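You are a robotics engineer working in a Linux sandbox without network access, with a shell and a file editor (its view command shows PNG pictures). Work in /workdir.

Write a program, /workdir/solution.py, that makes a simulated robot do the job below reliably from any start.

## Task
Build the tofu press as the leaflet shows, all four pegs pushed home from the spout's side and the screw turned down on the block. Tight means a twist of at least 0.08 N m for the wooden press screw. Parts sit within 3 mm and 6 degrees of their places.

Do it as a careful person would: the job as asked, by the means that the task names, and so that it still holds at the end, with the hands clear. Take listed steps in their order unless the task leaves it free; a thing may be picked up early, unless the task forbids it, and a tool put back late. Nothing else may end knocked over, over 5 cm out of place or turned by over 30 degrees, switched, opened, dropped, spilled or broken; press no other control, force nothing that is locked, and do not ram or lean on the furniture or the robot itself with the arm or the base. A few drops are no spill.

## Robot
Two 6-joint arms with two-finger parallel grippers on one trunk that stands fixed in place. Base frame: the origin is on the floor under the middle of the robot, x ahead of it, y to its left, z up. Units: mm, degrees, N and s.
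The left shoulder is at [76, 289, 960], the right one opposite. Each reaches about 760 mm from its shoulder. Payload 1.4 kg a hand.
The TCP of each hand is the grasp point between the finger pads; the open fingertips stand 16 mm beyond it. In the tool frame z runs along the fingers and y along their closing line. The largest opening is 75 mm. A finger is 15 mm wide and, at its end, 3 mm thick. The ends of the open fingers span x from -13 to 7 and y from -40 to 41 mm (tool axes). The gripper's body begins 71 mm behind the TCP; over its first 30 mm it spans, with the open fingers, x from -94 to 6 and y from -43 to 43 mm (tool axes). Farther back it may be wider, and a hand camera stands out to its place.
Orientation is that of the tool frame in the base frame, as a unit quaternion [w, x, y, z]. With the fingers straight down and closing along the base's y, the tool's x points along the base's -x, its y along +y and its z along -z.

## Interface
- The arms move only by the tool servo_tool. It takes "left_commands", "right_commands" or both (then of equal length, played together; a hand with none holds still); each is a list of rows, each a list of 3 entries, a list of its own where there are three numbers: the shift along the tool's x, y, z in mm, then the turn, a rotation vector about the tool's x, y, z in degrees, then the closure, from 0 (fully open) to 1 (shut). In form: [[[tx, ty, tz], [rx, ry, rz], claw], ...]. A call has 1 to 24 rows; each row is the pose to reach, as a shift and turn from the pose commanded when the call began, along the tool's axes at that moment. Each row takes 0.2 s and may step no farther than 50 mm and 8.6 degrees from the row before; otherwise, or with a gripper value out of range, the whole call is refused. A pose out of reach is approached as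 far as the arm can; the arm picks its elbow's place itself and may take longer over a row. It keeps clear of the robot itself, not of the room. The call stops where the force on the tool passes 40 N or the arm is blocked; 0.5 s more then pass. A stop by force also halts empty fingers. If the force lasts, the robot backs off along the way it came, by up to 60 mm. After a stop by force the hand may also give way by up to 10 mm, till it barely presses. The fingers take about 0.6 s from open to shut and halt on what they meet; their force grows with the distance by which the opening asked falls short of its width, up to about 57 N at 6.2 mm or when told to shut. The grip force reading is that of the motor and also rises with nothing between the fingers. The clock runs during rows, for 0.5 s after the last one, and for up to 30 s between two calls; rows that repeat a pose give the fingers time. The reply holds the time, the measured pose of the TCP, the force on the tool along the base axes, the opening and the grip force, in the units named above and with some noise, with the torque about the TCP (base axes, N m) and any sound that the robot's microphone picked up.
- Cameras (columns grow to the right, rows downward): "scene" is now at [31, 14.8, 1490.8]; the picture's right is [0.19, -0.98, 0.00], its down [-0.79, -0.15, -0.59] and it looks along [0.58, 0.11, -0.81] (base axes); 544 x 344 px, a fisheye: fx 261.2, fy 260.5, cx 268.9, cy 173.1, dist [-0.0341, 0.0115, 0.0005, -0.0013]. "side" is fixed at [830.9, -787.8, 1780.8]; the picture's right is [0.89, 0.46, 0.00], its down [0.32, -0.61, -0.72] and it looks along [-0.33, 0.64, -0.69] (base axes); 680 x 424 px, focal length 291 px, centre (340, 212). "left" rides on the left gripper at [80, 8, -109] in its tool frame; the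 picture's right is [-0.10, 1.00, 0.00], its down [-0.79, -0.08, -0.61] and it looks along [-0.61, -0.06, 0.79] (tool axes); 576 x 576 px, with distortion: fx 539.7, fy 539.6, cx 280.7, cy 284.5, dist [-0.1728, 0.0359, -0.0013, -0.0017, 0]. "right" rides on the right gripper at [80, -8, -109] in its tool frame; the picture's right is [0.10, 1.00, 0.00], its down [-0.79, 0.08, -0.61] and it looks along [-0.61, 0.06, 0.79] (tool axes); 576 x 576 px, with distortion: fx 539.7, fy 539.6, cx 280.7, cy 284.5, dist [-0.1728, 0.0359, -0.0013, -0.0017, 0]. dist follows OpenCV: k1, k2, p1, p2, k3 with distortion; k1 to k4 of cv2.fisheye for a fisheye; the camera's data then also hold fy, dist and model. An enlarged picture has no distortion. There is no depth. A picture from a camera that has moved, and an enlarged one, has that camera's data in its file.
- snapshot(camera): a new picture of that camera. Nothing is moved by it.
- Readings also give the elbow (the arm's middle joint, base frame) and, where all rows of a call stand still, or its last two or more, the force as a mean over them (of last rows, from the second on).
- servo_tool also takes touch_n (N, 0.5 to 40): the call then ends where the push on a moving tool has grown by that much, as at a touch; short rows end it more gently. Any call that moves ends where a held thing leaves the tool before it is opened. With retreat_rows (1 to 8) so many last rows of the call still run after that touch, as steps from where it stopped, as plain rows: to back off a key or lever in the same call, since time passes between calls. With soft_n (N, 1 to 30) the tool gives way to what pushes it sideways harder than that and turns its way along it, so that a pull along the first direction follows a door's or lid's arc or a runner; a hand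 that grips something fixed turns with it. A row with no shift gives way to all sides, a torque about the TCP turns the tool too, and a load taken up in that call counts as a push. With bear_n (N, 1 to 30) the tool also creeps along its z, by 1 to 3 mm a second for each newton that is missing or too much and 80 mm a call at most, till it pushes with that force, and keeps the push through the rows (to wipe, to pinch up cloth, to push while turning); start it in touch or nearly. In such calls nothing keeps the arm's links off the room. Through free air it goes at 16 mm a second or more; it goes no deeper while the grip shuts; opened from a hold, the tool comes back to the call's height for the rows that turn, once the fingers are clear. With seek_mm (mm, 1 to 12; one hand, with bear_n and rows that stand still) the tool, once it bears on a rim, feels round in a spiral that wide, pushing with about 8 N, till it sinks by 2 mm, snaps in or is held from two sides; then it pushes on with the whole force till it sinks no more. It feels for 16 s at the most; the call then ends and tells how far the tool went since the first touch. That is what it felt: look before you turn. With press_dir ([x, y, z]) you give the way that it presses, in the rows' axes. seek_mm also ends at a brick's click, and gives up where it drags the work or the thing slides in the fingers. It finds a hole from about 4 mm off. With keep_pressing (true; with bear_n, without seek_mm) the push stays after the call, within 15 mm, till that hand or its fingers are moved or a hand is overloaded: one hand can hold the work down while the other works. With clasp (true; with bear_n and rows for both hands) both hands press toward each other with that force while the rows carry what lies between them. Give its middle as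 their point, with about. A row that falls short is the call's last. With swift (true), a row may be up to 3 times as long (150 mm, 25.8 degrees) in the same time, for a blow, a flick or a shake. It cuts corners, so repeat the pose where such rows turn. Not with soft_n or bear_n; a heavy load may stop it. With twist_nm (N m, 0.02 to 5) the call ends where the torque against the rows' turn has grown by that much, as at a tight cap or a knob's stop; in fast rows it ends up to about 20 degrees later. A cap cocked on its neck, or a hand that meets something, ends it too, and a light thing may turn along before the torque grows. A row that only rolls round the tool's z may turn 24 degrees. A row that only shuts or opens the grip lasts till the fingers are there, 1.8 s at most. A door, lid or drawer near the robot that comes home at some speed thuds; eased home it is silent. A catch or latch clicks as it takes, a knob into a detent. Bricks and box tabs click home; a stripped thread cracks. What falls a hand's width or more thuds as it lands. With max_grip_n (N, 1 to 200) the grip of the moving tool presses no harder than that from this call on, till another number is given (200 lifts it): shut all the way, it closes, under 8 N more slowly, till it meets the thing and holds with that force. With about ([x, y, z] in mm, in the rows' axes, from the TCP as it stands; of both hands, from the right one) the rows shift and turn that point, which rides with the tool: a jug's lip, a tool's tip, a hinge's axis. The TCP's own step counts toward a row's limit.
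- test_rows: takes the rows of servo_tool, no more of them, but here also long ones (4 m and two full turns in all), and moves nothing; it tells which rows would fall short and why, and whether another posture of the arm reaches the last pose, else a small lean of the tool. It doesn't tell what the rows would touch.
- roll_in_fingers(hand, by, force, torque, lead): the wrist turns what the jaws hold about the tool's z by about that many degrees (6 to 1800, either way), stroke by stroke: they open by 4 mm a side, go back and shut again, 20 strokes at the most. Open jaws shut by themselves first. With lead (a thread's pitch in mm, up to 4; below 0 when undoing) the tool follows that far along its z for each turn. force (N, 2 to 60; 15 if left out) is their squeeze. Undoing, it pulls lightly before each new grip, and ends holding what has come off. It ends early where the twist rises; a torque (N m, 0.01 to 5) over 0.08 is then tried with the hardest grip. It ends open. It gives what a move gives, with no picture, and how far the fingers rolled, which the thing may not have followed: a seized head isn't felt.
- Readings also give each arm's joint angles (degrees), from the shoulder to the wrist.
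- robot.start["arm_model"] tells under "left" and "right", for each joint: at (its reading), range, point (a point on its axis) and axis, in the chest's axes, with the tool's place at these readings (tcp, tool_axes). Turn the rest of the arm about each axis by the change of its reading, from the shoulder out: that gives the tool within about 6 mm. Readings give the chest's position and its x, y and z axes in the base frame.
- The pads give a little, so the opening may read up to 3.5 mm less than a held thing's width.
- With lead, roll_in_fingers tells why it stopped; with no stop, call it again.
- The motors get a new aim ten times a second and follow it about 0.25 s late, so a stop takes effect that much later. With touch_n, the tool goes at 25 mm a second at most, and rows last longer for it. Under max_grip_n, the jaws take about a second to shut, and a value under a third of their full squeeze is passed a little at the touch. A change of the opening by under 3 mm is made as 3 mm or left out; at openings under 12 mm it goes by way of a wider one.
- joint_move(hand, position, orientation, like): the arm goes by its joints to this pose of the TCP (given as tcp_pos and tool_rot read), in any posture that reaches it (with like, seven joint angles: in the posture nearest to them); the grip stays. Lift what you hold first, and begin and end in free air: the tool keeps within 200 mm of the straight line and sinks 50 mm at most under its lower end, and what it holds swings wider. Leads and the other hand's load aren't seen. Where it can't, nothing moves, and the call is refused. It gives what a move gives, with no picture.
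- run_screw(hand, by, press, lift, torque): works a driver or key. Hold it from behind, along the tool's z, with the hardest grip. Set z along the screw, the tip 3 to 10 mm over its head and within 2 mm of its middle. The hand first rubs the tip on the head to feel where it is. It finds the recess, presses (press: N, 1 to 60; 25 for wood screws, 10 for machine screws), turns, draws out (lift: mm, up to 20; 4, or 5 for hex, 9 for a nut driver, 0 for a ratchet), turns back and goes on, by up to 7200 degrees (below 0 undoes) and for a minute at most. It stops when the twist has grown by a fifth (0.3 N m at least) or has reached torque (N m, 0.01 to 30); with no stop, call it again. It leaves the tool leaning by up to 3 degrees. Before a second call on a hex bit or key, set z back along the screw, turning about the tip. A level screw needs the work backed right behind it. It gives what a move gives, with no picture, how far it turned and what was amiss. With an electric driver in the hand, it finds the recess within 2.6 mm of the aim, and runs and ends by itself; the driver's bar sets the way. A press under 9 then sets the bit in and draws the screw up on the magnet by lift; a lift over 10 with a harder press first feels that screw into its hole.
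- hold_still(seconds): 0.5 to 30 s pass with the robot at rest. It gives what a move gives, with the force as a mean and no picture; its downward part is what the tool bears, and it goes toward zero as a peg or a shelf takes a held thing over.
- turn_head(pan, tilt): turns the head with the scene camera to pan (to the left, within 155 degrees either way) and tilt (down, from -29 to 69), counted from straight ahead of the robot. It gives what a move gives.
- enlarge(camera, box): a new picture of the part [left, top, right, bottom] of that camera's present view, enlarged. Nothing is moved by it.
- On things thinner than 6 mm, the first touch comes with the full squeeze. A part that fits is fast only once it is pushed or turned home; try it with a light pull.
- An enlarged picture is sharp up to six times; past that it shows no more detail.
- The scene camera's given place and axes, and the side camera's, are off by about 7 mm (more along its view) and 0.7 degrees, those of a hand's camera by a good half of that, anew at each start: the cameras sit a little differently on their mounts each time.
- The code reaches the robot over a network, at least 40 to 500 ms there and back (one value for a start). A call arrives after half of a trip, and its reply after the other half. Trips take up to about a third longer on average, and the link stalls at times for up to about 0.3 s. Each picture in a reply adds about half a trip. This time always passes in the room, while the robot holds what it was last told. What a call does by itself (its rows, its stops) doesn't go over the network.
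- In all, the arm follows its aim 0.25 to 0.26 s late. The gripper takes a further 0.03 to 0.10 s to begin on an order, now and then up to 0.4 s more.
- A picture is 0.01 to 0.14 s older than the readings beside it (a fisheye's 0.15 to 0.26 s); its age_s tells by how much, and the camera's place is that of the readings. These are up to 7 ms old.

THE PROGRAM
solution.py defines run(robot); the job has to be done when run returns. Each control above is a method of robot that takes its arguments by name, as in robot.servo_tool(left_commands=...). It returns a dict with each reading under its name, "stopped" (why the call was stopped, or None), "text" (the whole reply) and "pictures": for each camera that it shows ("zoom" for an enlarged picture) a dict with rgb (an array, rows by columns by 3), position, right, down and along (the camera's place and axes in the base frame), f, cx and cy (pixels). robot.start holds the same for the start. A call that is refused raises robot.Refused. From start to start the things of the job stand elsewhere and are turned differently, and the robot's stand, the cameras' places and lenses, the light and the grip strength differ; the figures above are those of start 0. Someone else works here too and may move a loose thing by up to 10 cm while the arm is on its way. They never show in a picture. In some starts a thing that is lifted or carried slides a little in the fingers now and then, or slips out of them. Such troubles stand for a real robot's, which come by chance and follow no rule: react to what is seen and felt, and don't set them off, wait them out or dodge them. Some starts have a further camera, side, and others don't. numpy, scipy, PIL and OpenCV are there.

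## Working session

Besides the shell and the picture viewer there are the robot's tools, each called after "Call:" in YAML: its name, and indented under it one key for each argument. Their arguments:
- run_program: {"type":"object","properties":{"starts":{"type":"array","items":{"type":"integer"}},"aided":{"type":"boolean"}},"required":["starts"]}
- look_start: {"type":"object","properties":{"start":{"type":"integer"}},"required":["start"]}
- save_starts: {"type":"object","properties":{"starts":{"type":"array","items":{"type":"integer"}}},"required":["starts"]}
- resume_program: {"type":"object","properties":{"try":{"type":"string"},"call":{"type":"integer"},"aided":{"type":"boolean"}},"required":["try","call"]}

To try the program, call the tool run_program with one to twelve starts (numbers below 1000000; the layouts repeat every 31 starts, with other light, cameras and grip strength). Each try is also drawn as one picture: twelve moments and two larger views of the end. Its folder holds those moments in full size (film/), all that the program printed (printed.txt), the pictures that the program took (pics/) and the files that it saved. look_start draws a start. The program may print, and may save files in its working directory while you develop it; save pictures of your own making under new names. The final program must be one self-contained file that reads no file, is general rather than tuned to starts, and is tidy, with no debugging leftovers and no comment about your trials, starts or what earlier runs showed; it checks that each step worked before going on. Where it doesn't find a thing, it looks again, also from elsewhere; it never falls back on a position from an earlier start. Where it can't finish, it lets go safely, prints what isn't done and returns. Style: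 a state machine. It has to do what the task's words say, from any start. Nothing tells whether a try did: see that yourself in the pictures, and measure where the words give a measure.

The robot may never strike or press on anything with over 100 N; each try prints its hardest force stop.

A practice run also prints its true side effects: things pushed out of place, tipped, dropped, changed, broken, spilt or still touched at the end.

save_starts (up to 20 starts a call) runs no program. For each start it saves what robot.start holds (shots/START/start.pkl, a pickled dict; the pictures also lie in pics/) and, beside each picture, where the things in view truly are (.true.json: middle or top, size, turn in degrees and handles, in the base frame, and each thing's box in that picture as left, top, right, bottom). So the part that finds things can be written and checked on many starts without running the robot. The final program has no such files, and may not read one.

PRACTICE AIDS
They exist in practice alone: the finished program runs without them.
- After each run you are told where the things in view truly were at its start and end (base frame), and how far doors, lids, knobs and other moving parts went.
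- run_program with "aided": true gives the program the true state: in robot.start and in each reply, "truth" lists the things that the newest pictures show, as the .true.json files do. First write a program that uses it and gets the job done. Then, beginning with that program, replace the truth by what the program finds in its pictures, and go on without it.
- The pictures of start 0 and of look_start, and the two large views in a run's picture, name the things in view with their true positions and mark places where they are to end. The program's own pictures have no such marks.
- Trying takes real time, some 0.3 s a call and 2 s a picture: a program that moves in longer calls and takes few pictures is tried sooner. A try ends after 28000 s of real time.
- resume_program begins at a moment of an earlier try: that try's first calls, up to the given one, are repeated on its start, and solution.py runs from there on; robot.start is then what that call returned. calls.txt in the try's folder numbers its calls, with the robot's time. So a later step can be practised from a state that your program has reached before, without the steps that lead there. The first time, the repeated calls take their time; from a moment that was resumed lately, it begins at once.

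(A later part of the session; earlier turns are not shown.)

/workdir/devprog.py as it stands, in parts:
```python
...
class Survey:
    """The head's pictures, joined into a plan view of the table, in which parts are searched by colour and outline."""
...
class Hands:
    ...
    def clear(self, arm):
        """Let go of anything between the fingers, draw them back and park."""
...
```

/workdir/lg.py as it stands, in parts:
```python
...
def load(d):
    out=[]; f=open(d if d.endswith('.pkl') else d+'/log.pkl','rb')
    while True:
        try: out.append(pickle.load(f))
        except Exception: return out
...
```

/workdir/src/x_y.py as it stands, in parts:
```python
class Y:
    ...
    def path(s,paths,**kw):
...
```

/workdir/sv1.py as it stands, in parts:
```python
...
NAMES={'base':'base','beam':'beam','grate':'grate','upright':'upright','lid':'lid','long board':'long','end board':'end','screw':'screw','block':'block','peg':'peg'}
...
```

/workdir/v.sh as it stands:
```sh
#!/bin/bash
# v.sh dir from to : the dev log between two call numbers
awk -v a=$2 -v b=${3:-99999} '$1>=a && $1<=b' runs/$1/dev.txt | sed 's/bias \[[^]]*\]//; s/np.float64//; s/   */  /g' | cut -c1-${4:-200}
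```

```bash
cd /workdir; cat > q2.py <<'E'
import pickle,numpy as np,collections
R=pickle.load(open('q1a.pkl','rb'))+pickle.load(open('q1b.pkl','rb'))
print(len(R),collections.Counter(r[0] for r in R))
R=[r for r in R if not (r[0].endswith('50') and 156<r[1]<216) and not (r[0].endswith('47') and 132<r[1]<215)]
red=lambda r:r[4] in('peg','screw','block')
def show(t,S):
    if not S: return
    a=np.array([r[8:11] for r in S]); P=(0,1,5,25,50,75,95,99,100)
    print('%-28s %4d mean'%(t,len(S)),np.percentile(a[:,0]*100,P).astype(int),'weak',np.percentile(a[:,1]*100,P).astype(int))
for rd in (0,1):
    show('hand watched rest red=%d'%rd,[r for r in R if r[2] and r[3]=='clean' and r[5] and not r[6] and not r[7] and red(r)==rd])
    show('hand watched seated',[r for r in R if r[2] and r[3]=='clean' and r[5] and r[7] and red(r)==rd])
    show('hand held',[r for r in R if r[2] and r[3]=='clean' and r[6] and red(r)==rd])
    show('head held',[r for r in R if not r[2] and r[3]=='clean' and r[6] and red(r)==rd])
    show('moved, refound',[r for r in R if r[3]=='moved' and r[11]<4 and red(r)==rd])
    show('moved, wrong',[r for r in R if r[3]=='moved' and r[11]>=4 and red(r)==rd])
    for lo,hi in ((10,30),(30,60),(60,9999)):
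        show('hand other rest n>=%d'%lo,[r for r in R if r[2] and r[3]=='clean' and not r[5] and not r[6] and not r[7] and red(r)==rd and lo<=r[10]<hi and 'tray' not in r[4] and r[4]!='base'])
for lo,hi in ((10,30),(30,60),(60,9999)):
    show('hand base n>=%d'%lo,[r for r in R if r[2] and r[3]=='clean' and r[4]=='base' and lo<=r[10]<hi])
    show('hand fitted n>=%d'%lo,[r for r in R if r[2] and r[3]=='clean' and r[7] and not red(r) and lo<=r[10]<hi])
show('head base',[r for r in R if not r[2] and r[3]=='clean' and r[4]=='base'])
print([(r[0][-2:],r[1],r[4],int(r[8]*100),int(r[9]*100),r[10]) for r in R if r[2] and r[3]=='clean' and (r[5] or r[6]) and not red(r) and r[9]<0.5])
print([(r[0][-2:],r[1],r[4],int(r[8]*100),int(r[9]*100),r[10],int(r[11])) for r in R if r[3]=='moved' and r[11]>=4 and r[9]>0.36])
E
python q2.py
```

```text
10848 Counter({'runs/017_start33': 1792, 'runs/017_start48': 1733, 'runs/017_start38': 1677, 'runs/017_start49': 1657, 'runs/017_start46': 1619, 'runs/017_start39': 1591, 'runs/017_start47': 779})
hand watched rest red=0       172 mean [ 7 63 71 80 85 89 93 96 98] weak [ 2 52 63 74 80 85 92 96 97]
hand watched seated            63 mean [66 67 70 84 88 91 94 95 95] weak [53 58 64 74 85 88 93 95 95]
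hand held                     272 mean [58 62 68 79 85 90 95 97 98] weak [34 47 62 71 80 87 94 97 97]
head held                      57 mean [44 45 49 71 81 85 90 92 93] weak [39 41 45 62 73 79 85 90 90]
moved, refound                 34 mean [69 70 74 81 86 89 92 92 92] weak [66 66 68 76 80 85 89 90 90]
moved, wrong                  310 mean [ 0  1  7 31 48 60 80 92 92] weak [ 0  0  4 11 17 31 67 78 91]
hand other rest n>=10         123 mean [19 34 65 75 82 88 95 96 98] weak [13 24 57 72 79 86 94 95 98]
hand other rest n>=30         144 mean [51 64 70 85 90 93 95 96 98] weak [20 58 66 79 83 87 93 94 98]
hand other rest n>=60         189 mean [58 64 75 85 89 91 94 96 98] weak [55 55 64 79 84 88 92 95 96]
hand watched rest red=1       123 mean [24 25 36 54 67 78 97 99 99] weak [20 20 29 49 63 75 97 99 99]
hand watched seated           488 mean [32 34 40 50 57 64 73 81 94] weak [18 26 32 44 50 59 69 76 94]
hand held                     185 mean [30 40 49 59 68 77 90 96 96] weak [28 31 40 51 63 72 86 93 93]
head held                      36 mean [53 54 56 66 77 79 85 89 91] weak [48 49 51 62 70 76 82 85 87]
moved, refound                 45 mean [45 48 53 62 71 78 98 99 99] weak [40 40 43 56 67 77 98 99 99]
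moved, wrong                  200 mean [ 0  0  0  2 11 21 46 71 94] weak [ 0  0  0  1  6 17 38 61 92]
hand other rest n>=10         149 mean [10 15 27 49 63 77 87 91 94] weak [ 6 11 21 41 57 71 82 89 93]
hand other rest n>=30         143 mean [22 24 30 54 63 70 80 85 95] weak [16 21 26 49 58 66 77 82 92]
hand other rest n>=60          92 mean [34 35 47 61 68 76 85 89 89] weak [28 30 37 49 60 69 78 88 89]
hand base n>=10               266 mean [34 38 64 79 87 91 94 96 96] weak [30 34 61 77 84 90 93 95 96]
hand fitted n>=10             952 mean [22 42 56 76 83 88 95 98 98] weak [11 30 49 72 80 86 94 98 98]
hand base n>=30               205 mean [39 52 72 80 86 89 93 95 95] weak [34 38 65 77 83 88 92 94 95]
hand fitted n>=30            1110 mean [17 44 62 80 86 91 95 97 98] weak [16 27 52 75 83 88 94 96 97]
hand base n>=60               482 mean [51 62 69 77 82 86 90 92 92] weak [34 54 63 74 79 83 88 90 91]
hand fitted n>=60            1513 mean [27 42 69 78 84 88 93 96 99] weak [15 34 57 72 79 84 91 95 99]
head base                     170 mean [39 54 67 74 78 81 85 89 90] weak [36 50 62 70 76 79 83 86 87]
[('33', 317, 'upright', 67, 40, 36), ('33', 320, 'upright', 60, 36, 30), ('47', 405, 'upright', 7, 2, 237), ('49', 287, 'upright', 82, 49, 150), ('39', 421, 'beam', 58, 34, 144)]
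[('33', 37, 'screw', 46, 46, 74, 4), ('33', 119, 'end board', 57, 45, 80, 5), ('33', 121, 'end board', 61, 38, 109, 17), ('33', 155, 'end board', 60, 54, 123, 41), ('33', 157, 'end board', 87, 66, 88, 44), ('33', 330, 'peg', 64, 59, 41, 44), ('38', 62, 'screw', 62, 59, 75, 7), ('38', 66, 'base', 81, 73, 355, 4), ('38', 79, 'long board', 91, 73, 112, 16), ('38', 79, 'long board', 79, 50, 110, 9), ('38', 81, 'long board', 77, 37, 101, 41), ('38', 81, 'long board', 79, 68, 86, 59), ('38', 135, 'end board', 59, 48, 94, 38), ('38', 135, 'end board', 70, 61, 103, 58), ('38', 161, 'end board', 63, 54, 114, 38), ('38', 163, 'end board', 85, 81, 110, 42), ('38', 163, 'end board', 83, 52, 117, 6), ('38', 197, 'grate', 54, 52, 269, 12), ('38', 287, 'upright', 92, 91, 63, 63), ('38', 312, 'upright', 92, 69, 59, 33), ('38', 321, 'upright', 64, 37, 154, 18), ('38', 362, 'peg', 74, 56, 58, 6), ('38', 438, 'beam', 81, 75, 149, 4), ('47', 40, 'block', 94, 92, 47, 6), ('47', 55, 'base', 59, 51, 387, 7), ('47', 112, 'end board', 59, 54, 93, 5), ('47', 114, 'end board', 51, 47, 78, 40), ('47', 114, 'end board', 56, 49, 106, 25), ('47', 219, 'long board', 67, 53, 117, 45), ('47', 219, 'long board', 68, 64, 127, 32), ('47', 221, 'long board', 66, 49, 112, 34), ('47', 221, 'long board', 53, 45, 140, 45), ('47', 243, 'end board', 51, 42, 75, 44), ('47', 245, 'end board', 63, 54, 86, 5), ('47', 268, 'end board', 91, 67, 92, 36), ('47', 270, 'end board', 92, 73, 103, 20), ('47', 295, 'grate', 59, 48, 293, 13), ('49', 39, 'screw', 61, 59, 74, 5), ('49', 56, 'long board', 60, 55, 153, 10), ('49', 58, 'long board', 62, 52, 115, 66), ('49', 58, 'long board', 59, 57, 104, 63), ('49', 107, 'end board', 39, 36, 51, 56), ('49', 109, 'end board', 49, 45, 97, 10), ('49', 138, 'end board', 60, 57, 111, 56),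 ('49', 138, 'end board', 63, 50, 111, 14), ('49', 140, 'end board', 53, 41, 123, 20), ('49', 261, 'upright', 92, 87, 120, 62), ('49', 308, 'upright', 55, 48, 227, 16), ('49', 318, 'upright', 92, 78, 131, 4), ('39', 103, 'long board', 76, 71, 157, 5), ('39', 126, 'end board', 69, 55, 122, 30), ('39', 128, 'end board', 61, 54, 109, 54), ('39', 153, 'end board', 80, 75, 102, 51), ('39', 153, 'end board', 81, 63, 128, 6), ('39', 155, 'end board', 61, 51, 112, 44), ('39', 180, 'grate', 56, 52, 277, 9), ('39', 209, 'lid', 55, 38, 206, 9), ('39', 236, 'block', 70, 60, 90, 5), ('39', 236, 'block', 70, 61, 88, 5), ('39', 294, 'upright', 92, 71, 37, 45), ('39', 299, 'upright', 78, 53, 50, 35), ('39', 414, 'beam', 71, 43, 138, 11), ('46', 55, 'long board', 59, 36, 103, 30), ('46', 55, 'long board', 79, 75, 114, 4), ('46', 102, 'end board', 65, 57, 101, 42), ('46', 104, 'end board', 58, 47, 122, 23), ('46', 137, 'end board', 66, 54, 115, 39), ('46', 139, 'end board', 86, 71, 105, 38), ('46', 291, 'upright', 73, 37, 131, 21), ('46', 351, 'peg', 71, 70, 33, 44), ('46', 397, 'beam', 74, 40, 163, 19), ('48', 23, 'screw', 40, 38, 75, 13), ('48', 38, 'screw', 48, 45, 82, 4), ('48', 107, 'end board', 51, 50, 89, 40), ('48', 107, 'end board', 51, 44, 98, 27), ('48', 109, 'end board', 60, 54, 101, 58), ('48', 109, 'end board', 66, 58, 168, 55), ('48', 142, 'end board', 49, 43, 113, 45), ('48', 144, 'end board', 48, 44, 125, 35), ('48', 144, 'end board', 68, 64, 97, 59)]
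```

```bash
cd /workdir; grep survey runs/017_start42/dev.txt | cut -c1-400; ls runs/017_start42/ov/*_s.jpg; python - <<'E'
import cv2,glob,numpy as np
f=sorted(glob.glob('/workdir/runs/017_start42/ov/*_s.jpg'))
ims=[cv2.imread(x)[:,200:1400] for x in (f[0],f[2])]
cv2.imwrite('/workdir/pics/m.png',np.vstack(ims))
E
```

```text
   8    9.3   survey 27s missing [] moved []
 140  301.8   survey 18s missing [] moved [('base', array([ 78. , -13.1,  -0.1]))]
 520  970.5   survey 4s missing [] moved []
 614 1114.1   survey 2s missing [] moved []
 631 1143.7   survey 4s missing [] moved []
 648 1174.5   survey 4s missing [] moved [('right tray', array([-0.1, -3.9,  0. ]))]
runs/017_start42/ov/0008_s.jpg
runs/017_start42/ov/0140_s.jpg
runs/017_start42/ov/0520_s.jpg
runs/017_start42/ov/0614_s.jpg
runs/017_start42/ov/0631_s.jpg
runs/017_start42/ov/0648_s.jpg
```

View /workdir/pics/m.png

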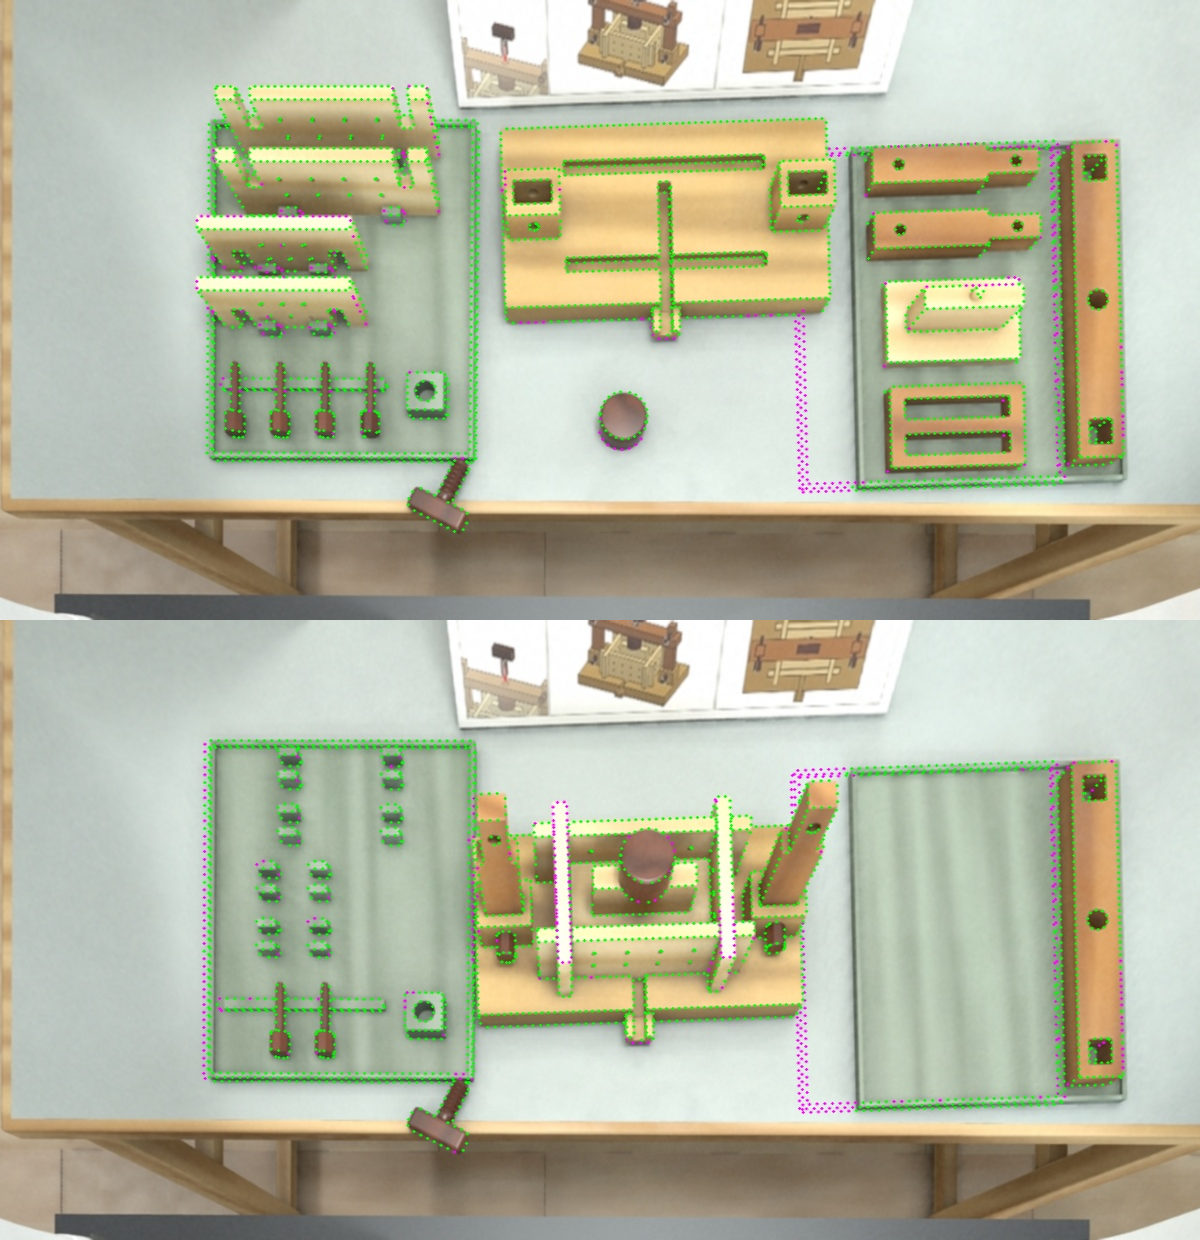

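```bash
cd /workdir; cat sv1.py; cat lg.py | head -40; ls runs/*/ck/s0008.pkl | wc -l; ls runs/*/ck/s0*.pkl | wc -l
```

```text
# evaluate the first survey over the logged starts
import pickle,sys,lg,time,devprog
from devprog import *
from multiprocessing import Pool
D=pickle.load(open('sv.pkl','rb'))
class R:
    class Refused(Exception): pass
    def __init__(s,L): s.L=L; s.start=dict(L[0][2]); s.start['pictures']={k:lg.pic(c) for k,c in s.start['pictures'].items()}
def make(s):
    d,L=D[s]; w=World(R(L))
    for e in L:
        if 'left_tcp_pos' in e[2]:
            for a in w.arms: a.read(e[2])
    w.head.put(camera_pose(L[-5][2]['pictures']['scene']),[7,7,9,.7,.7,.7])
    return w,[lg.pic(e[2]['pictures']['zoom']) for e in L[-4:]],L[0][2].get('truth')
NAMES={'base':'base','beam':'beam','grate':'grate','upright':'upright','lid':'lid','long board':'long','end board':'end','screw':'screw','block':'block','peg':'peg'}
def one(s):
    w,tiles,truth=make(s); t=time.process_time(); w.study(tiles); t=time.process_time()-t
    sv=Survey(w,tiles); out=[]
    b=[x for x in truth if 'base' in x['name']][0]; off=np.array(b['centre'])-w.base.middle
    for p in w.parts:
        if not p.known: out.append('MISSING '+p.name); continue
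        wo=sv.worth(p,[q for q in w.known() if q is not p])
        if 'tray' in p.name: out.append('%s %.2f'%(p.name[0],wo)); continue
        c=[np.array(x['centre'])-off-p.middle for x in truth if NAMES[p.name] in x['name']]
        e=min(c,key=length) if c else vec(99,0,0)
        if length(e[:2])>11 or wo<.6: out.append('%s %.2f %s'%(p.name,wo,np.round(e)))
    cv2.imwrite('pics/sv%s.jpg'%s,overlay(sv.picture,w.known())[:,:,::-1])
    return '%s %.0fs '%(s,t)+'; '.join(out)
if __name__=='__main__':
    with Pool(2) as P:
        for o in P.imap(one,sys.argv[1:] or list(D)): print(o,flush=True)
import pickle,cv2,numpy as np
def load(d):
    out=[]; f=open(d if d.endswith('.pkl') else d+'/log.pkl','rb')
    while True:
        try: out.append(pickle.load(f))
        except Exception: return out
def pic(c):
    c=dict(c); c['rgb']=cv2.imdecode(c['jpg'],1); return c
def shots(L,cam=None):
    """(camera, picture, last readings)"""
    last=None; out=[]
    for n,kw,r,dt in L:
        if 'left_tcp_pos' in r: last=r
        if n=='enlarge' and (cam is None or kw['camera']==cam): out.append((kw['camera'],pic(r['pictures']['zoom']),last))
    return out
def sheet(ims,cols,name,scale=1):
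    ims=[cv2.resize(i,None,fx=scale,fy=scale,interpolation=cv2.INTER_AREA if scale<1 else cv2.INTER_CUBIC) for i in ims]
    H=max(i.shape[0] for i in ims); W=max(i.shape[1] for i in ims); M=np.zeros(((len(ims)+cols-1)//cols*H,cols*W,3),np.uint8)
    for k,i in enumerate(ims): M[k//cols*H:k//cols*H+i.shape[0],k%cols*W:k%cols*W+i.shape[1]]=i
    cv2.imwrite('/workdir/pics/'+name+'.png',M[:,:,::-1])
38
106
```

```bash
cd /workdir; cat > sv2.py <<'E'
# first surveys of the logged runs: what is tried for the trays, and the errors of the parts
import pickle,sys,lg,time,devprog,glob,os
from devprog import *
from multiprocessing import Pool
from sv1 import R,NAMES
if not os.path.exists('sv2.pkl'):
    D=pickle.load(open('sv.pkl','rb'))
    for d in sorted(glob.glob('runs/01[3-7]_start*')):
        s=d.split('start')[1]
        if s in D or not os.path.exists(d+'/ck/s0008.pkl'): continue
        f=open(d+'/log.pkl','rb'); D[s]=(d,[pickle.load(f) for _ in range(9)])
    pickle.dump(D,open('sv2.pkl','wb'))
D=pickle.load(open('sv2.pkl','rb'))
import sv1; sv1.D=D
old=Survey._tried; NOTE=[]
def tried(s,part,a,c):
    r=old(s,part,a,c)
    if 'tray' in part.name: NOTE.append(part.name[0]+' '+' '.join('%.2f/%d@%d,%d'%(w,ar/100,*T[:2,3]) for w,ar,T in sorted(r,key=lambda e:-e[0])))
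    return r
Survey._tried=tried
def one(s):
    NOTE.clear(); o=sv1.one(s); return o+(' || '+' | '.join(NOTE) if os.environ.get('V') else '')
if __name__=='__main__':
    with Pool(2) as P:
        for o in P.imap(one,sys.argv[1:] or list(D)): print(o,flush=True)
E
export OMP_NUM_THREADS=1; V=1 timeout 570 python sv2.py | cut -c1-330
```

```text
1 16s l 0.64; r 0.69 || l 0.48/51@484,293 0.48/51@487,290 0.23/41@523,294 0.22/49@436,290 | r 0.44/34@479,-366 0.42/34@479,-366 0.38/34@479,-363 0.20/32@433,-367
10 18s l 0.63; r 0.68; block 0.54 [ 0. -1.  2.] || l 0.44/55@490,278 0.44/55@487,278 0.44/55@490,275 0.21/52@431,274 | r 0.51/35@474,-360 0.51/35@471,-360 0.51/35@471,-362 0.26/33@428,-363
11 18s l 0.65; r 0.79; screw 0.51 [1. 4. 2.]; block 0.55 [-0.  2.  1.] || l 0.49/55@485,235 0.49/55@485,232 0.49/55@471,233 0.24/51@429,232 | r 0.45/33@470,-402 0.45/33@470,-404 0.45/34@470,-402 0.16/32@430,-402
13 20s l 0.66; r 0.74; screw 0.60 [1. 1. 1.]; block 0.58 [-0.  1.  1.] || l 0.49/55@556,289 0.49/55@549,287 0.48/55@556,287 0.22/52@499,283 | r 0.49/34@549,-342 0.49/34@549,-344 0.49/34@549,-344 0.30/32@497,-344
15 12s l 0.62; r 0.66; block 0.54 [0. 2. 1.] || l 0.45/53@548,337 0.45/53@548,334 0.45/53@549,331 0.22/50@498,334 | r 0.43/32@552,-291 0.43/32@551,-293 0.43/32@551,-293 0.23/30@496,-293
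16 12s l 0.63; r 0.68; screw 0.52 [3. 2. 2.]; block 0.55 [-0.  2.  1.] || l 0.47/57@484,287 0.47/57@484,285 0.47/57@470,285 0.23/53@426,285 | r 0.46/36@470,-369 0.46/36@470,-369 0.46/36@470,-371 0.23/34@428,-372
3 10s l 0.68; r 0.71; block 0.59 [-1.  0.  1.] || l 0.48/55@527,345 0.48/55@527,345 0.48/55@527,342 0.25/52@472,342 | r 0.49/47@510,-297 0.48/47@511,-298 0.48/47@511,-300 0.30/45@460,-298
4 10s l 0.65; r 0.69 || l 0.47/52@526,343 0.47/52@526,343 0.47/52@522,341 0.22/49@470,340 | r 0.50/45@514,-313 0.50/45@513,-313 0.48/45@520,-313 0.31/42@520,-258
6 14s l 0.63; r 0.74 || l 0.48/56@438,184 0.48/56@438,184 0.47/56@438,181 0.24/52@386,179 | r 0.37/46@434,-456 0.37/45@434,-455 0.36/45@438,-457 0.31/45@433,-396
7 12s l 0.69; r 0.64; beam 0.78 [10. -5.  2.]; block 0.60 [-2. -4.  1.]; peg 0.76 [-10.  -5.   1.]; peg 0.69 [-11.  -6.   1.] || l 0.46/56@499,332 0.46/56@499,329 0.22/53@445,330 0.22/53@441,333 | r 0.49/36@483,-313 0.49/36@482,-315 0.33/34@427,-312 0.32/34@427,-314
8 10s l 0.70; r 0.67; block 0.55 [1. 0. 2.] || l 0.45/55@528,387 0.45/55@525,384 0.45/55@529,382 0.23/52@476,382 | r 0.53/35@518,-263 0.52/35@518,-265 0.30/33@475,-264 0.27/28@407,-260
9 11s l 0.64; r 0.82 || l 0.46/51@514,282 0.46/51@514,280 0.19/48@463,279 0.19/46@512,243 | r 0.49/34@527,-362 0.48/34@527,-364 0.48/34@527,-364 0.22/32@475,-367
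32 12s l 0.69; r 0.80 || l 0.51/53@472,288 0.51/53@472,285 0.51/53@472,285 0.25/50@421,284 | r 0.43/36@477,-368 0.42/36@474,-368 0.42/36@477,-370 0.26/34@430,-373
33 11s l 0.65; r 0.79; block 0.54 [0. 0. 1.] || l 0.48/54@491,224 0.48/54@488,222 0.48/54@488,222 0.22/50@432,221 | r 0.49/35@468,-405 0.45/35@468,-405 0.41/35@468,-408 0.16/33@432,-408
35 10s l 0.69; r 0.73; block 0.57 [-1. -1.  1.] || l 0.49/54@529,336 0.49/54@529,333 0.49/54@529,330 0.24/50@458,334 | r 0.54/47@517,-320 0.53/47@517,-322 0.27/45@473,-320 0.22/44@526,-271
36 12s l 0.65; r 0.79 || l 0.51/53@468,220 0.51/53@468,218 0.20/50@421,218 0.20/50@421,215 | r 0.43/35@473,-429 0.43/35@473,-429 0.42/35@469,-431 0.22/33@418,-433
37 15s l 0.69; r 0.77 || l 0.45/55@442,173 0.45/55@445,173 0.45/55@442,170 0.21/51@393,172 | r 0.37/46@434,-469 0.33/46@433,-473 0.33/46@433,-475 0.23/45@433,-416
38 13s l 0.67; r 0.73; block 0.51 [-1. -2.  1.] || l 0.48/52@484,333 0.48/52@484,330 0.24/49@429,334 0.24/49@428,331 | r 0.47/34@473,-314 0.44/34@473,-317 0.31/32@419,-313 0.26/32@423,-316
39 10s l 0.40; r 0.49 || l 0.27/54@523,370 0.27/54@520,365 0.26/54@519,367 0.11/51@470,366 | r 0.33/35@513,-286 0.33/35@513,-284 0.17/27@557,-289 0.17/34@467,-282
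40 12s l 0.67; r 0.83 || l 0.48/52@519,272 0.47/52@519,269 0.47/52@519,269 0.21/47@517,229 | r 0.45/34@527,-375 0.45/34@527,-375 0.45/34@527,-377 0.23/32@476,-379
41 10s l 0.74; r 0.73; block 0.53 [2. 0. 2.] || l 0.48/57@494,292 0.48/57@494,292 0.48/57@494,289 0.25/53@442,289 | r 0.42/35@481,-351 0.42/35@481,-349 0.42/35@482,-349 0.31/33@438,-352
43 9s l 0.72; r 0.71; block 0.54 [-0. -1.  2.] || l 0.49/54@491,330 0.48/54@491,328 0.48/54@491,325 0.24/51@439,328 | r 0.47/35@472,-315 0.47/35@472,-317 0.46/35@472,-320 0.27/33@426,-315
45 9s l 0.66; r 0.70; block 0.56 [-0.  1.  1.] || l 0.50/55@473,296 0.50/55@473,293 0.23/52@427,295 0.19/52@425,298 | r 0.40/33@474,-351 0.39/33@474,-351 0.38/33@474,-348 0.25/31@429,-353
34 15s l 0.70; r 0.61; end board 0.59 [-6. -3.  1.]; end board 0.51 [-5. -2.  1.]; block 0.53 [-2. -2.  1.] || l 0.49/54@530,330 0.49/54@530,328 0.48/54@530,325 0.24/51@473,327 | r 0.45/47@505,-318 0.45/47@505,-317 0.43/47@505,-315 0.26/45@469,-314
42 15s l 0.74; r 0.78; end board 0.58 [-7. -4.  2.]; end board 0.50 [4. 3. 2.]; screw 0.57 [-4. -4.  2.]; block 0.56 [-1. -3.  2.] || l 0.50/56@494,221 0.50/56@498,221 0.50/56@498,218 0.26/52@443,219 | r 0.38/35@461,-410 0.38/35@461,-412 0.37/35@461,-414 0.15/34@425,-414
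44 11s l 0.68; r 0.74; screw 0.57 [3. 1. 1.]; block 0.56 [0. 1. 1.] || l 0.49/55@532,278 0.49/55@533,275 0.24/52@481,278 0.24/50@460,278 | r 0.46/34@529,-358 0.45/34@529,-357 0.40/34@529,-354 0.26/32@478,-357
46 10s l 0.64; r 0.72; block 0.56 [-1. -4.  1.] || l 0.45/52@547,311 0.45/52@547,308 0.45/52@547,305 0.20/49@491,307 | r 0.52/35@537,-319 0.52/35@537,-319 0.52/35@537,-321 0.29/33@485,-318
47 10s l 0.66; r 0.69; screw 0.54 [-1. -1.  1.]; block 0.53 [ 0. -0.  1.] || l 0.48/53@490,276 0.48/53@500,278 0.48/53@500,275 0.23/50@445,275 | r 0.49/34@474,-380 0.41/34@474,-376 0.40/34@474,-376 0.23/33@431,-380
48 14s l 0.67; r 0.73; end board 0.59 [-2.  1.  1.] || l 0.50/48@511,272 0.50/48@511,272 0.50/48@511,269 0.22/44@509,234 | r 0.48/33@523,-366 0.47/33@523,-364 0.23/31@466,-362 0.22/31@466,-364
49 11s l 0.63; r 0.78 || l 0.47/54@479,169 0.47/54@479,167 0.47/54@479,169 0.17/51@432,165 | r 0.40/35@476,-491 0.40/35@476,-493 0.31/35@477,-490 0.27/34@479,-434
50 10s l 0.67; r 0.73 || l 0.49/51@483,289 0.49/51@480,289 0.49/51@480,287 0.20/49@433,286 | r 0.48/34@487,-359 0.42/35@486,-356 0.27/33@435,-357 0.26/33@435,-358
```

```bash
cd /workdir; for d in runs/01[2-7]_start*; do [ -f $d/dev.txt ] && awk -v d=$d '/PLAN/{p=$4" "$5} /^ *[0-9]+ +[0-9.]+ [A-Z_]+$/{s=$3} /TROUBLE:.*(slipped|held thi)/{print d,$1,$2,p,s,$4,$5,$6,$7,$8,$9,$10,$11,$12}' $d/dev.txt; done; ls -d runs/01[2-7]_start* | wc -l; ./v.sh 017_start34 54 135 170 | grep -v "move\b" | head -70
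```

```text
runs/013_start11 54 122.0 long board FETCH the left arm was stopped: stopped in row 16
runs/014_start1 158 308.2 grate right FETCH the right arm was stopped: stopped in row 6
runs/016_start45 281 480.4 upright right FIT the right arm was stopped: stopped in row 6
runs/016_start45 338 570.5 upright right FIT the right arm was stopped: stopped in row 6
runs/017_start34 98 222.0 long board FETCH the left arm was stopped: stopped in row 6
runs/017_start36 405 717.6 grate right FIT the right arm was stopped: stopped in row 4
36
  55  137.5  look left 0.3s left:82 screw:60 peg:80 hand [-0.5  0.2  0.1][-0.1 -0.  -0.1] | screw[ 0.1 -1.6  0.2][ 0.3  0.1 -0.2]
  55  137.5 CHOOSE
  55  137.5 PLAN block left cost 2.7 w45 [396.7  3.  761.9] [ 0.3  0.2 -0.9] step None None 0
  55  137.5 FETCH
  58  146.9  look left 0.1s base:89 block:98 hand [-2.4 -1.3 -0.4][-0.  0.3 -0.1] | 
  60  149.2  look left 0.2s base:88 block:98 hand [-1.6 -1.4  0.4][-0.  0.1 -0. ] | 
  63  154.2  jaws (0,) -> 44.2 hand [ 0.1  0.  -0.2][-0.1 -0.  -0. ]
  65  156.1  look left 0.2s base:83 block:75 hand [-1.7  0.1 -0. ][ 0.1  0.3 -0.1] | block[ 1.4 -0.1  1.5][ 0.  2.6 -0. ]
  65  156.1 LAY_DOWN
  69  172.5  look left 0.2s screw:78 block:62 hand [-1.4  2.9 -0.6][0.3 0.1 0.2] | block[-4.1 -0.1  3.2][ 0.1 -2.2 -0. ]
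  73  178.4  jaws ((65.2),) -> 65.1 hand [ 0.  -0.1 -0.1][-0. -0. -0.]
  75  180.5  look left 0.1s screw:68 block:90 hand [-0.8  1.1 -1.2][ 0.  -0.1  0.2] | 
  75  180.5 CHOOSE
  75  180.5 PLAN base left cost 1.9 w49 [573.  134.6 786. ] [ 0.6 -0.  -0.8] step None None 0
  75  180.5 FETCH
  79  191.7  look left 0.2s left:72 base:86 long:72 long:83 hand [-2.2 -1.9  0. ][ 0.1  0.  -0.1] | base[ 0.9 -0.1  0. ][-0.  -0.  0.3]
  81  193.3  look left 0.2s left:73 base:85 long:72 long:87 hand [-0.4 -0.3  0.6][ 0.  -0.1 -0.1] | 
  83  197.8  jaws (0,) -> 49.9 hand [-0.4 -1.1  0. ][-0.1  0.  -0. ]
  83  197.8 DRAG
  86  204.1  jaws ((69.4),) -> 69.0 hand [-1.7  1.4 -1.3][0.4 0.6 0. ]
  88  206.1  look left 0.2s left:69 base:85 long:80 long:77 hand [-0.4  0.1  0.9][-0.  -0.2 -0. ] | base[ 7.3 -1.  -0. ][-0.  0.  1.1]
  88  206.1 CHOOSE
  88  206.1 PLAN long board left cost 1.3 w17 [608.2 411.1 798.6] [ 0.6 -0.  -0.8] step 0 (1, -1) 0
  88  206.1 FETCH
  91  212.7  look left 0.2s left:51 long:87 long:88 end:68 end:87 hand [-0.5 -0.4 -0.7][-0.1  0.2 -0.1] | 
  93  214.5  look left 0.2s left:49 long:88 long:86 end:57 end:90 hand [ 0.6 -0.1  0.4][-0. -0. -0.] | 
  96  219.2  jaws (0,) -> 16.6 hand [ 0.  -0.3 -0.1][-0. -0. -0.]
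  97  221.1 STOPPED stopped in row 6 (left hand): the held thing left the tool; the commanded pose is now the measured one
  98  222.0 TROUBLE: the left arm was stopped: stopped in row 6 (left hand): the held thing left the tool; the commanded pose is now the measured one
  98  222.0 TROUBLE
  98  222.0 RECOVER
 105  229.1  survey 22s missing [] moved [('end board', array([6. , 6.4, 0.3]))]
 105  229.1 INSPECT
 106  229.1  look head 0.2s right:90 base:83 uprig:83 uprig:79 lid:83  | 
 107  229.1  look head 0.4s left:88 base:83 long!29 long:77  | 
 107  229.1 STATE pegs []  tight False
 107  229.1 CHOOSE
 107  229.1 PLAN long board left cost 1.7 w17 [662.7 238.2 799. ] [ 0.6 -0.  -0.8] step 0 (-1, 1) 0
 107  229.1 FETCH
 109  259.6  look left 0.5s left:90 long!11 long:87 hand [-0.3  0.3  0.4][ 0.1  0.1 -0. ] | 
 111  261.7  look left 0.5s left:93 long!14 long:87 hand [-0.3 -0.  0.1][-0.  0.  -0.1] | 
 115  268.1  jaws (0,) -> 16.6 hand [0.1 0.5 0.1][ 0. -0.  0.]
 117  269.9  look left 0.3s left:59 long!1 long:92 hand [ 0.2  0.5 -1.1][-0.  0.  -0.1] | 
 117  269.9 FIT
 119  275.6  look left 0.2s right:67 base:84 uprig:92 uprig:93 long:88 hand [ 1.4 -0.2  1. ][-0.2  0.  -0. ] | 
 121  277.5  look left 0.2s base:75 uprig:89 long:88 hand [0.9 0.4 0.7][ 0. -0. -0.] | 
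 122  277.5  look head 0.7s base:66 long!0  | 
 122  277.5  OBSERVE rel [ 4.1 -2.5 17. ] [ -1.5 -14.  -0. ] tips [ 4.6 -2.5 13.2]
 123  280.1  ALIGN rel [ 2.  -1.6 14. ] [ -1.4 -13.9  -0.1] tips [ 2.6 -1.7 10.3]
 124  284.0  ENTER rel [-0.9  0.4  2.5] [-0.1 -0.1  0. ] tips [-0.9  0.4  2.4]
 125  285.0  PRESS rel [-0.9  0.3 -0.1] [0.1 0.2 0.1] tips [-1.1  0.3  0.1]
 126  285.0  look left 0.2s right:71 base:73 uprig:93 uprig:93 long:86 hand [ 0.9 -0.  0.9][-0.  -0.1 -0.1] | 
 127  285.0  look head 0.2s base:79  | 
 127  285.0  OBSERVE rel [0.1 0.  0.7] [ 0.1  0.  -0. ] tips [0.1 0.  0.9]
 129  288.0  jaws ((23.3),) -> 23.7 hand [ 0.7  0.8 -0. ][-0.  -0.  0.1]
 131  290.1  look left 0.2s right:75 base:79 uprig:94 uprig:87 long:92 hand [ 2.  0.1 -0.1][-0.  -0.1 -0. ] | 
 131  290.1 SEATED long board [ 0.2 -0.  0.5] [ 0.1  0.  -0. ]
 131  290.1 CHOOSE
 131  290.1 TROUBLE: the long board is out of reach
 131  290.1 TROUBLE
 131  290.1 RECOVER
```

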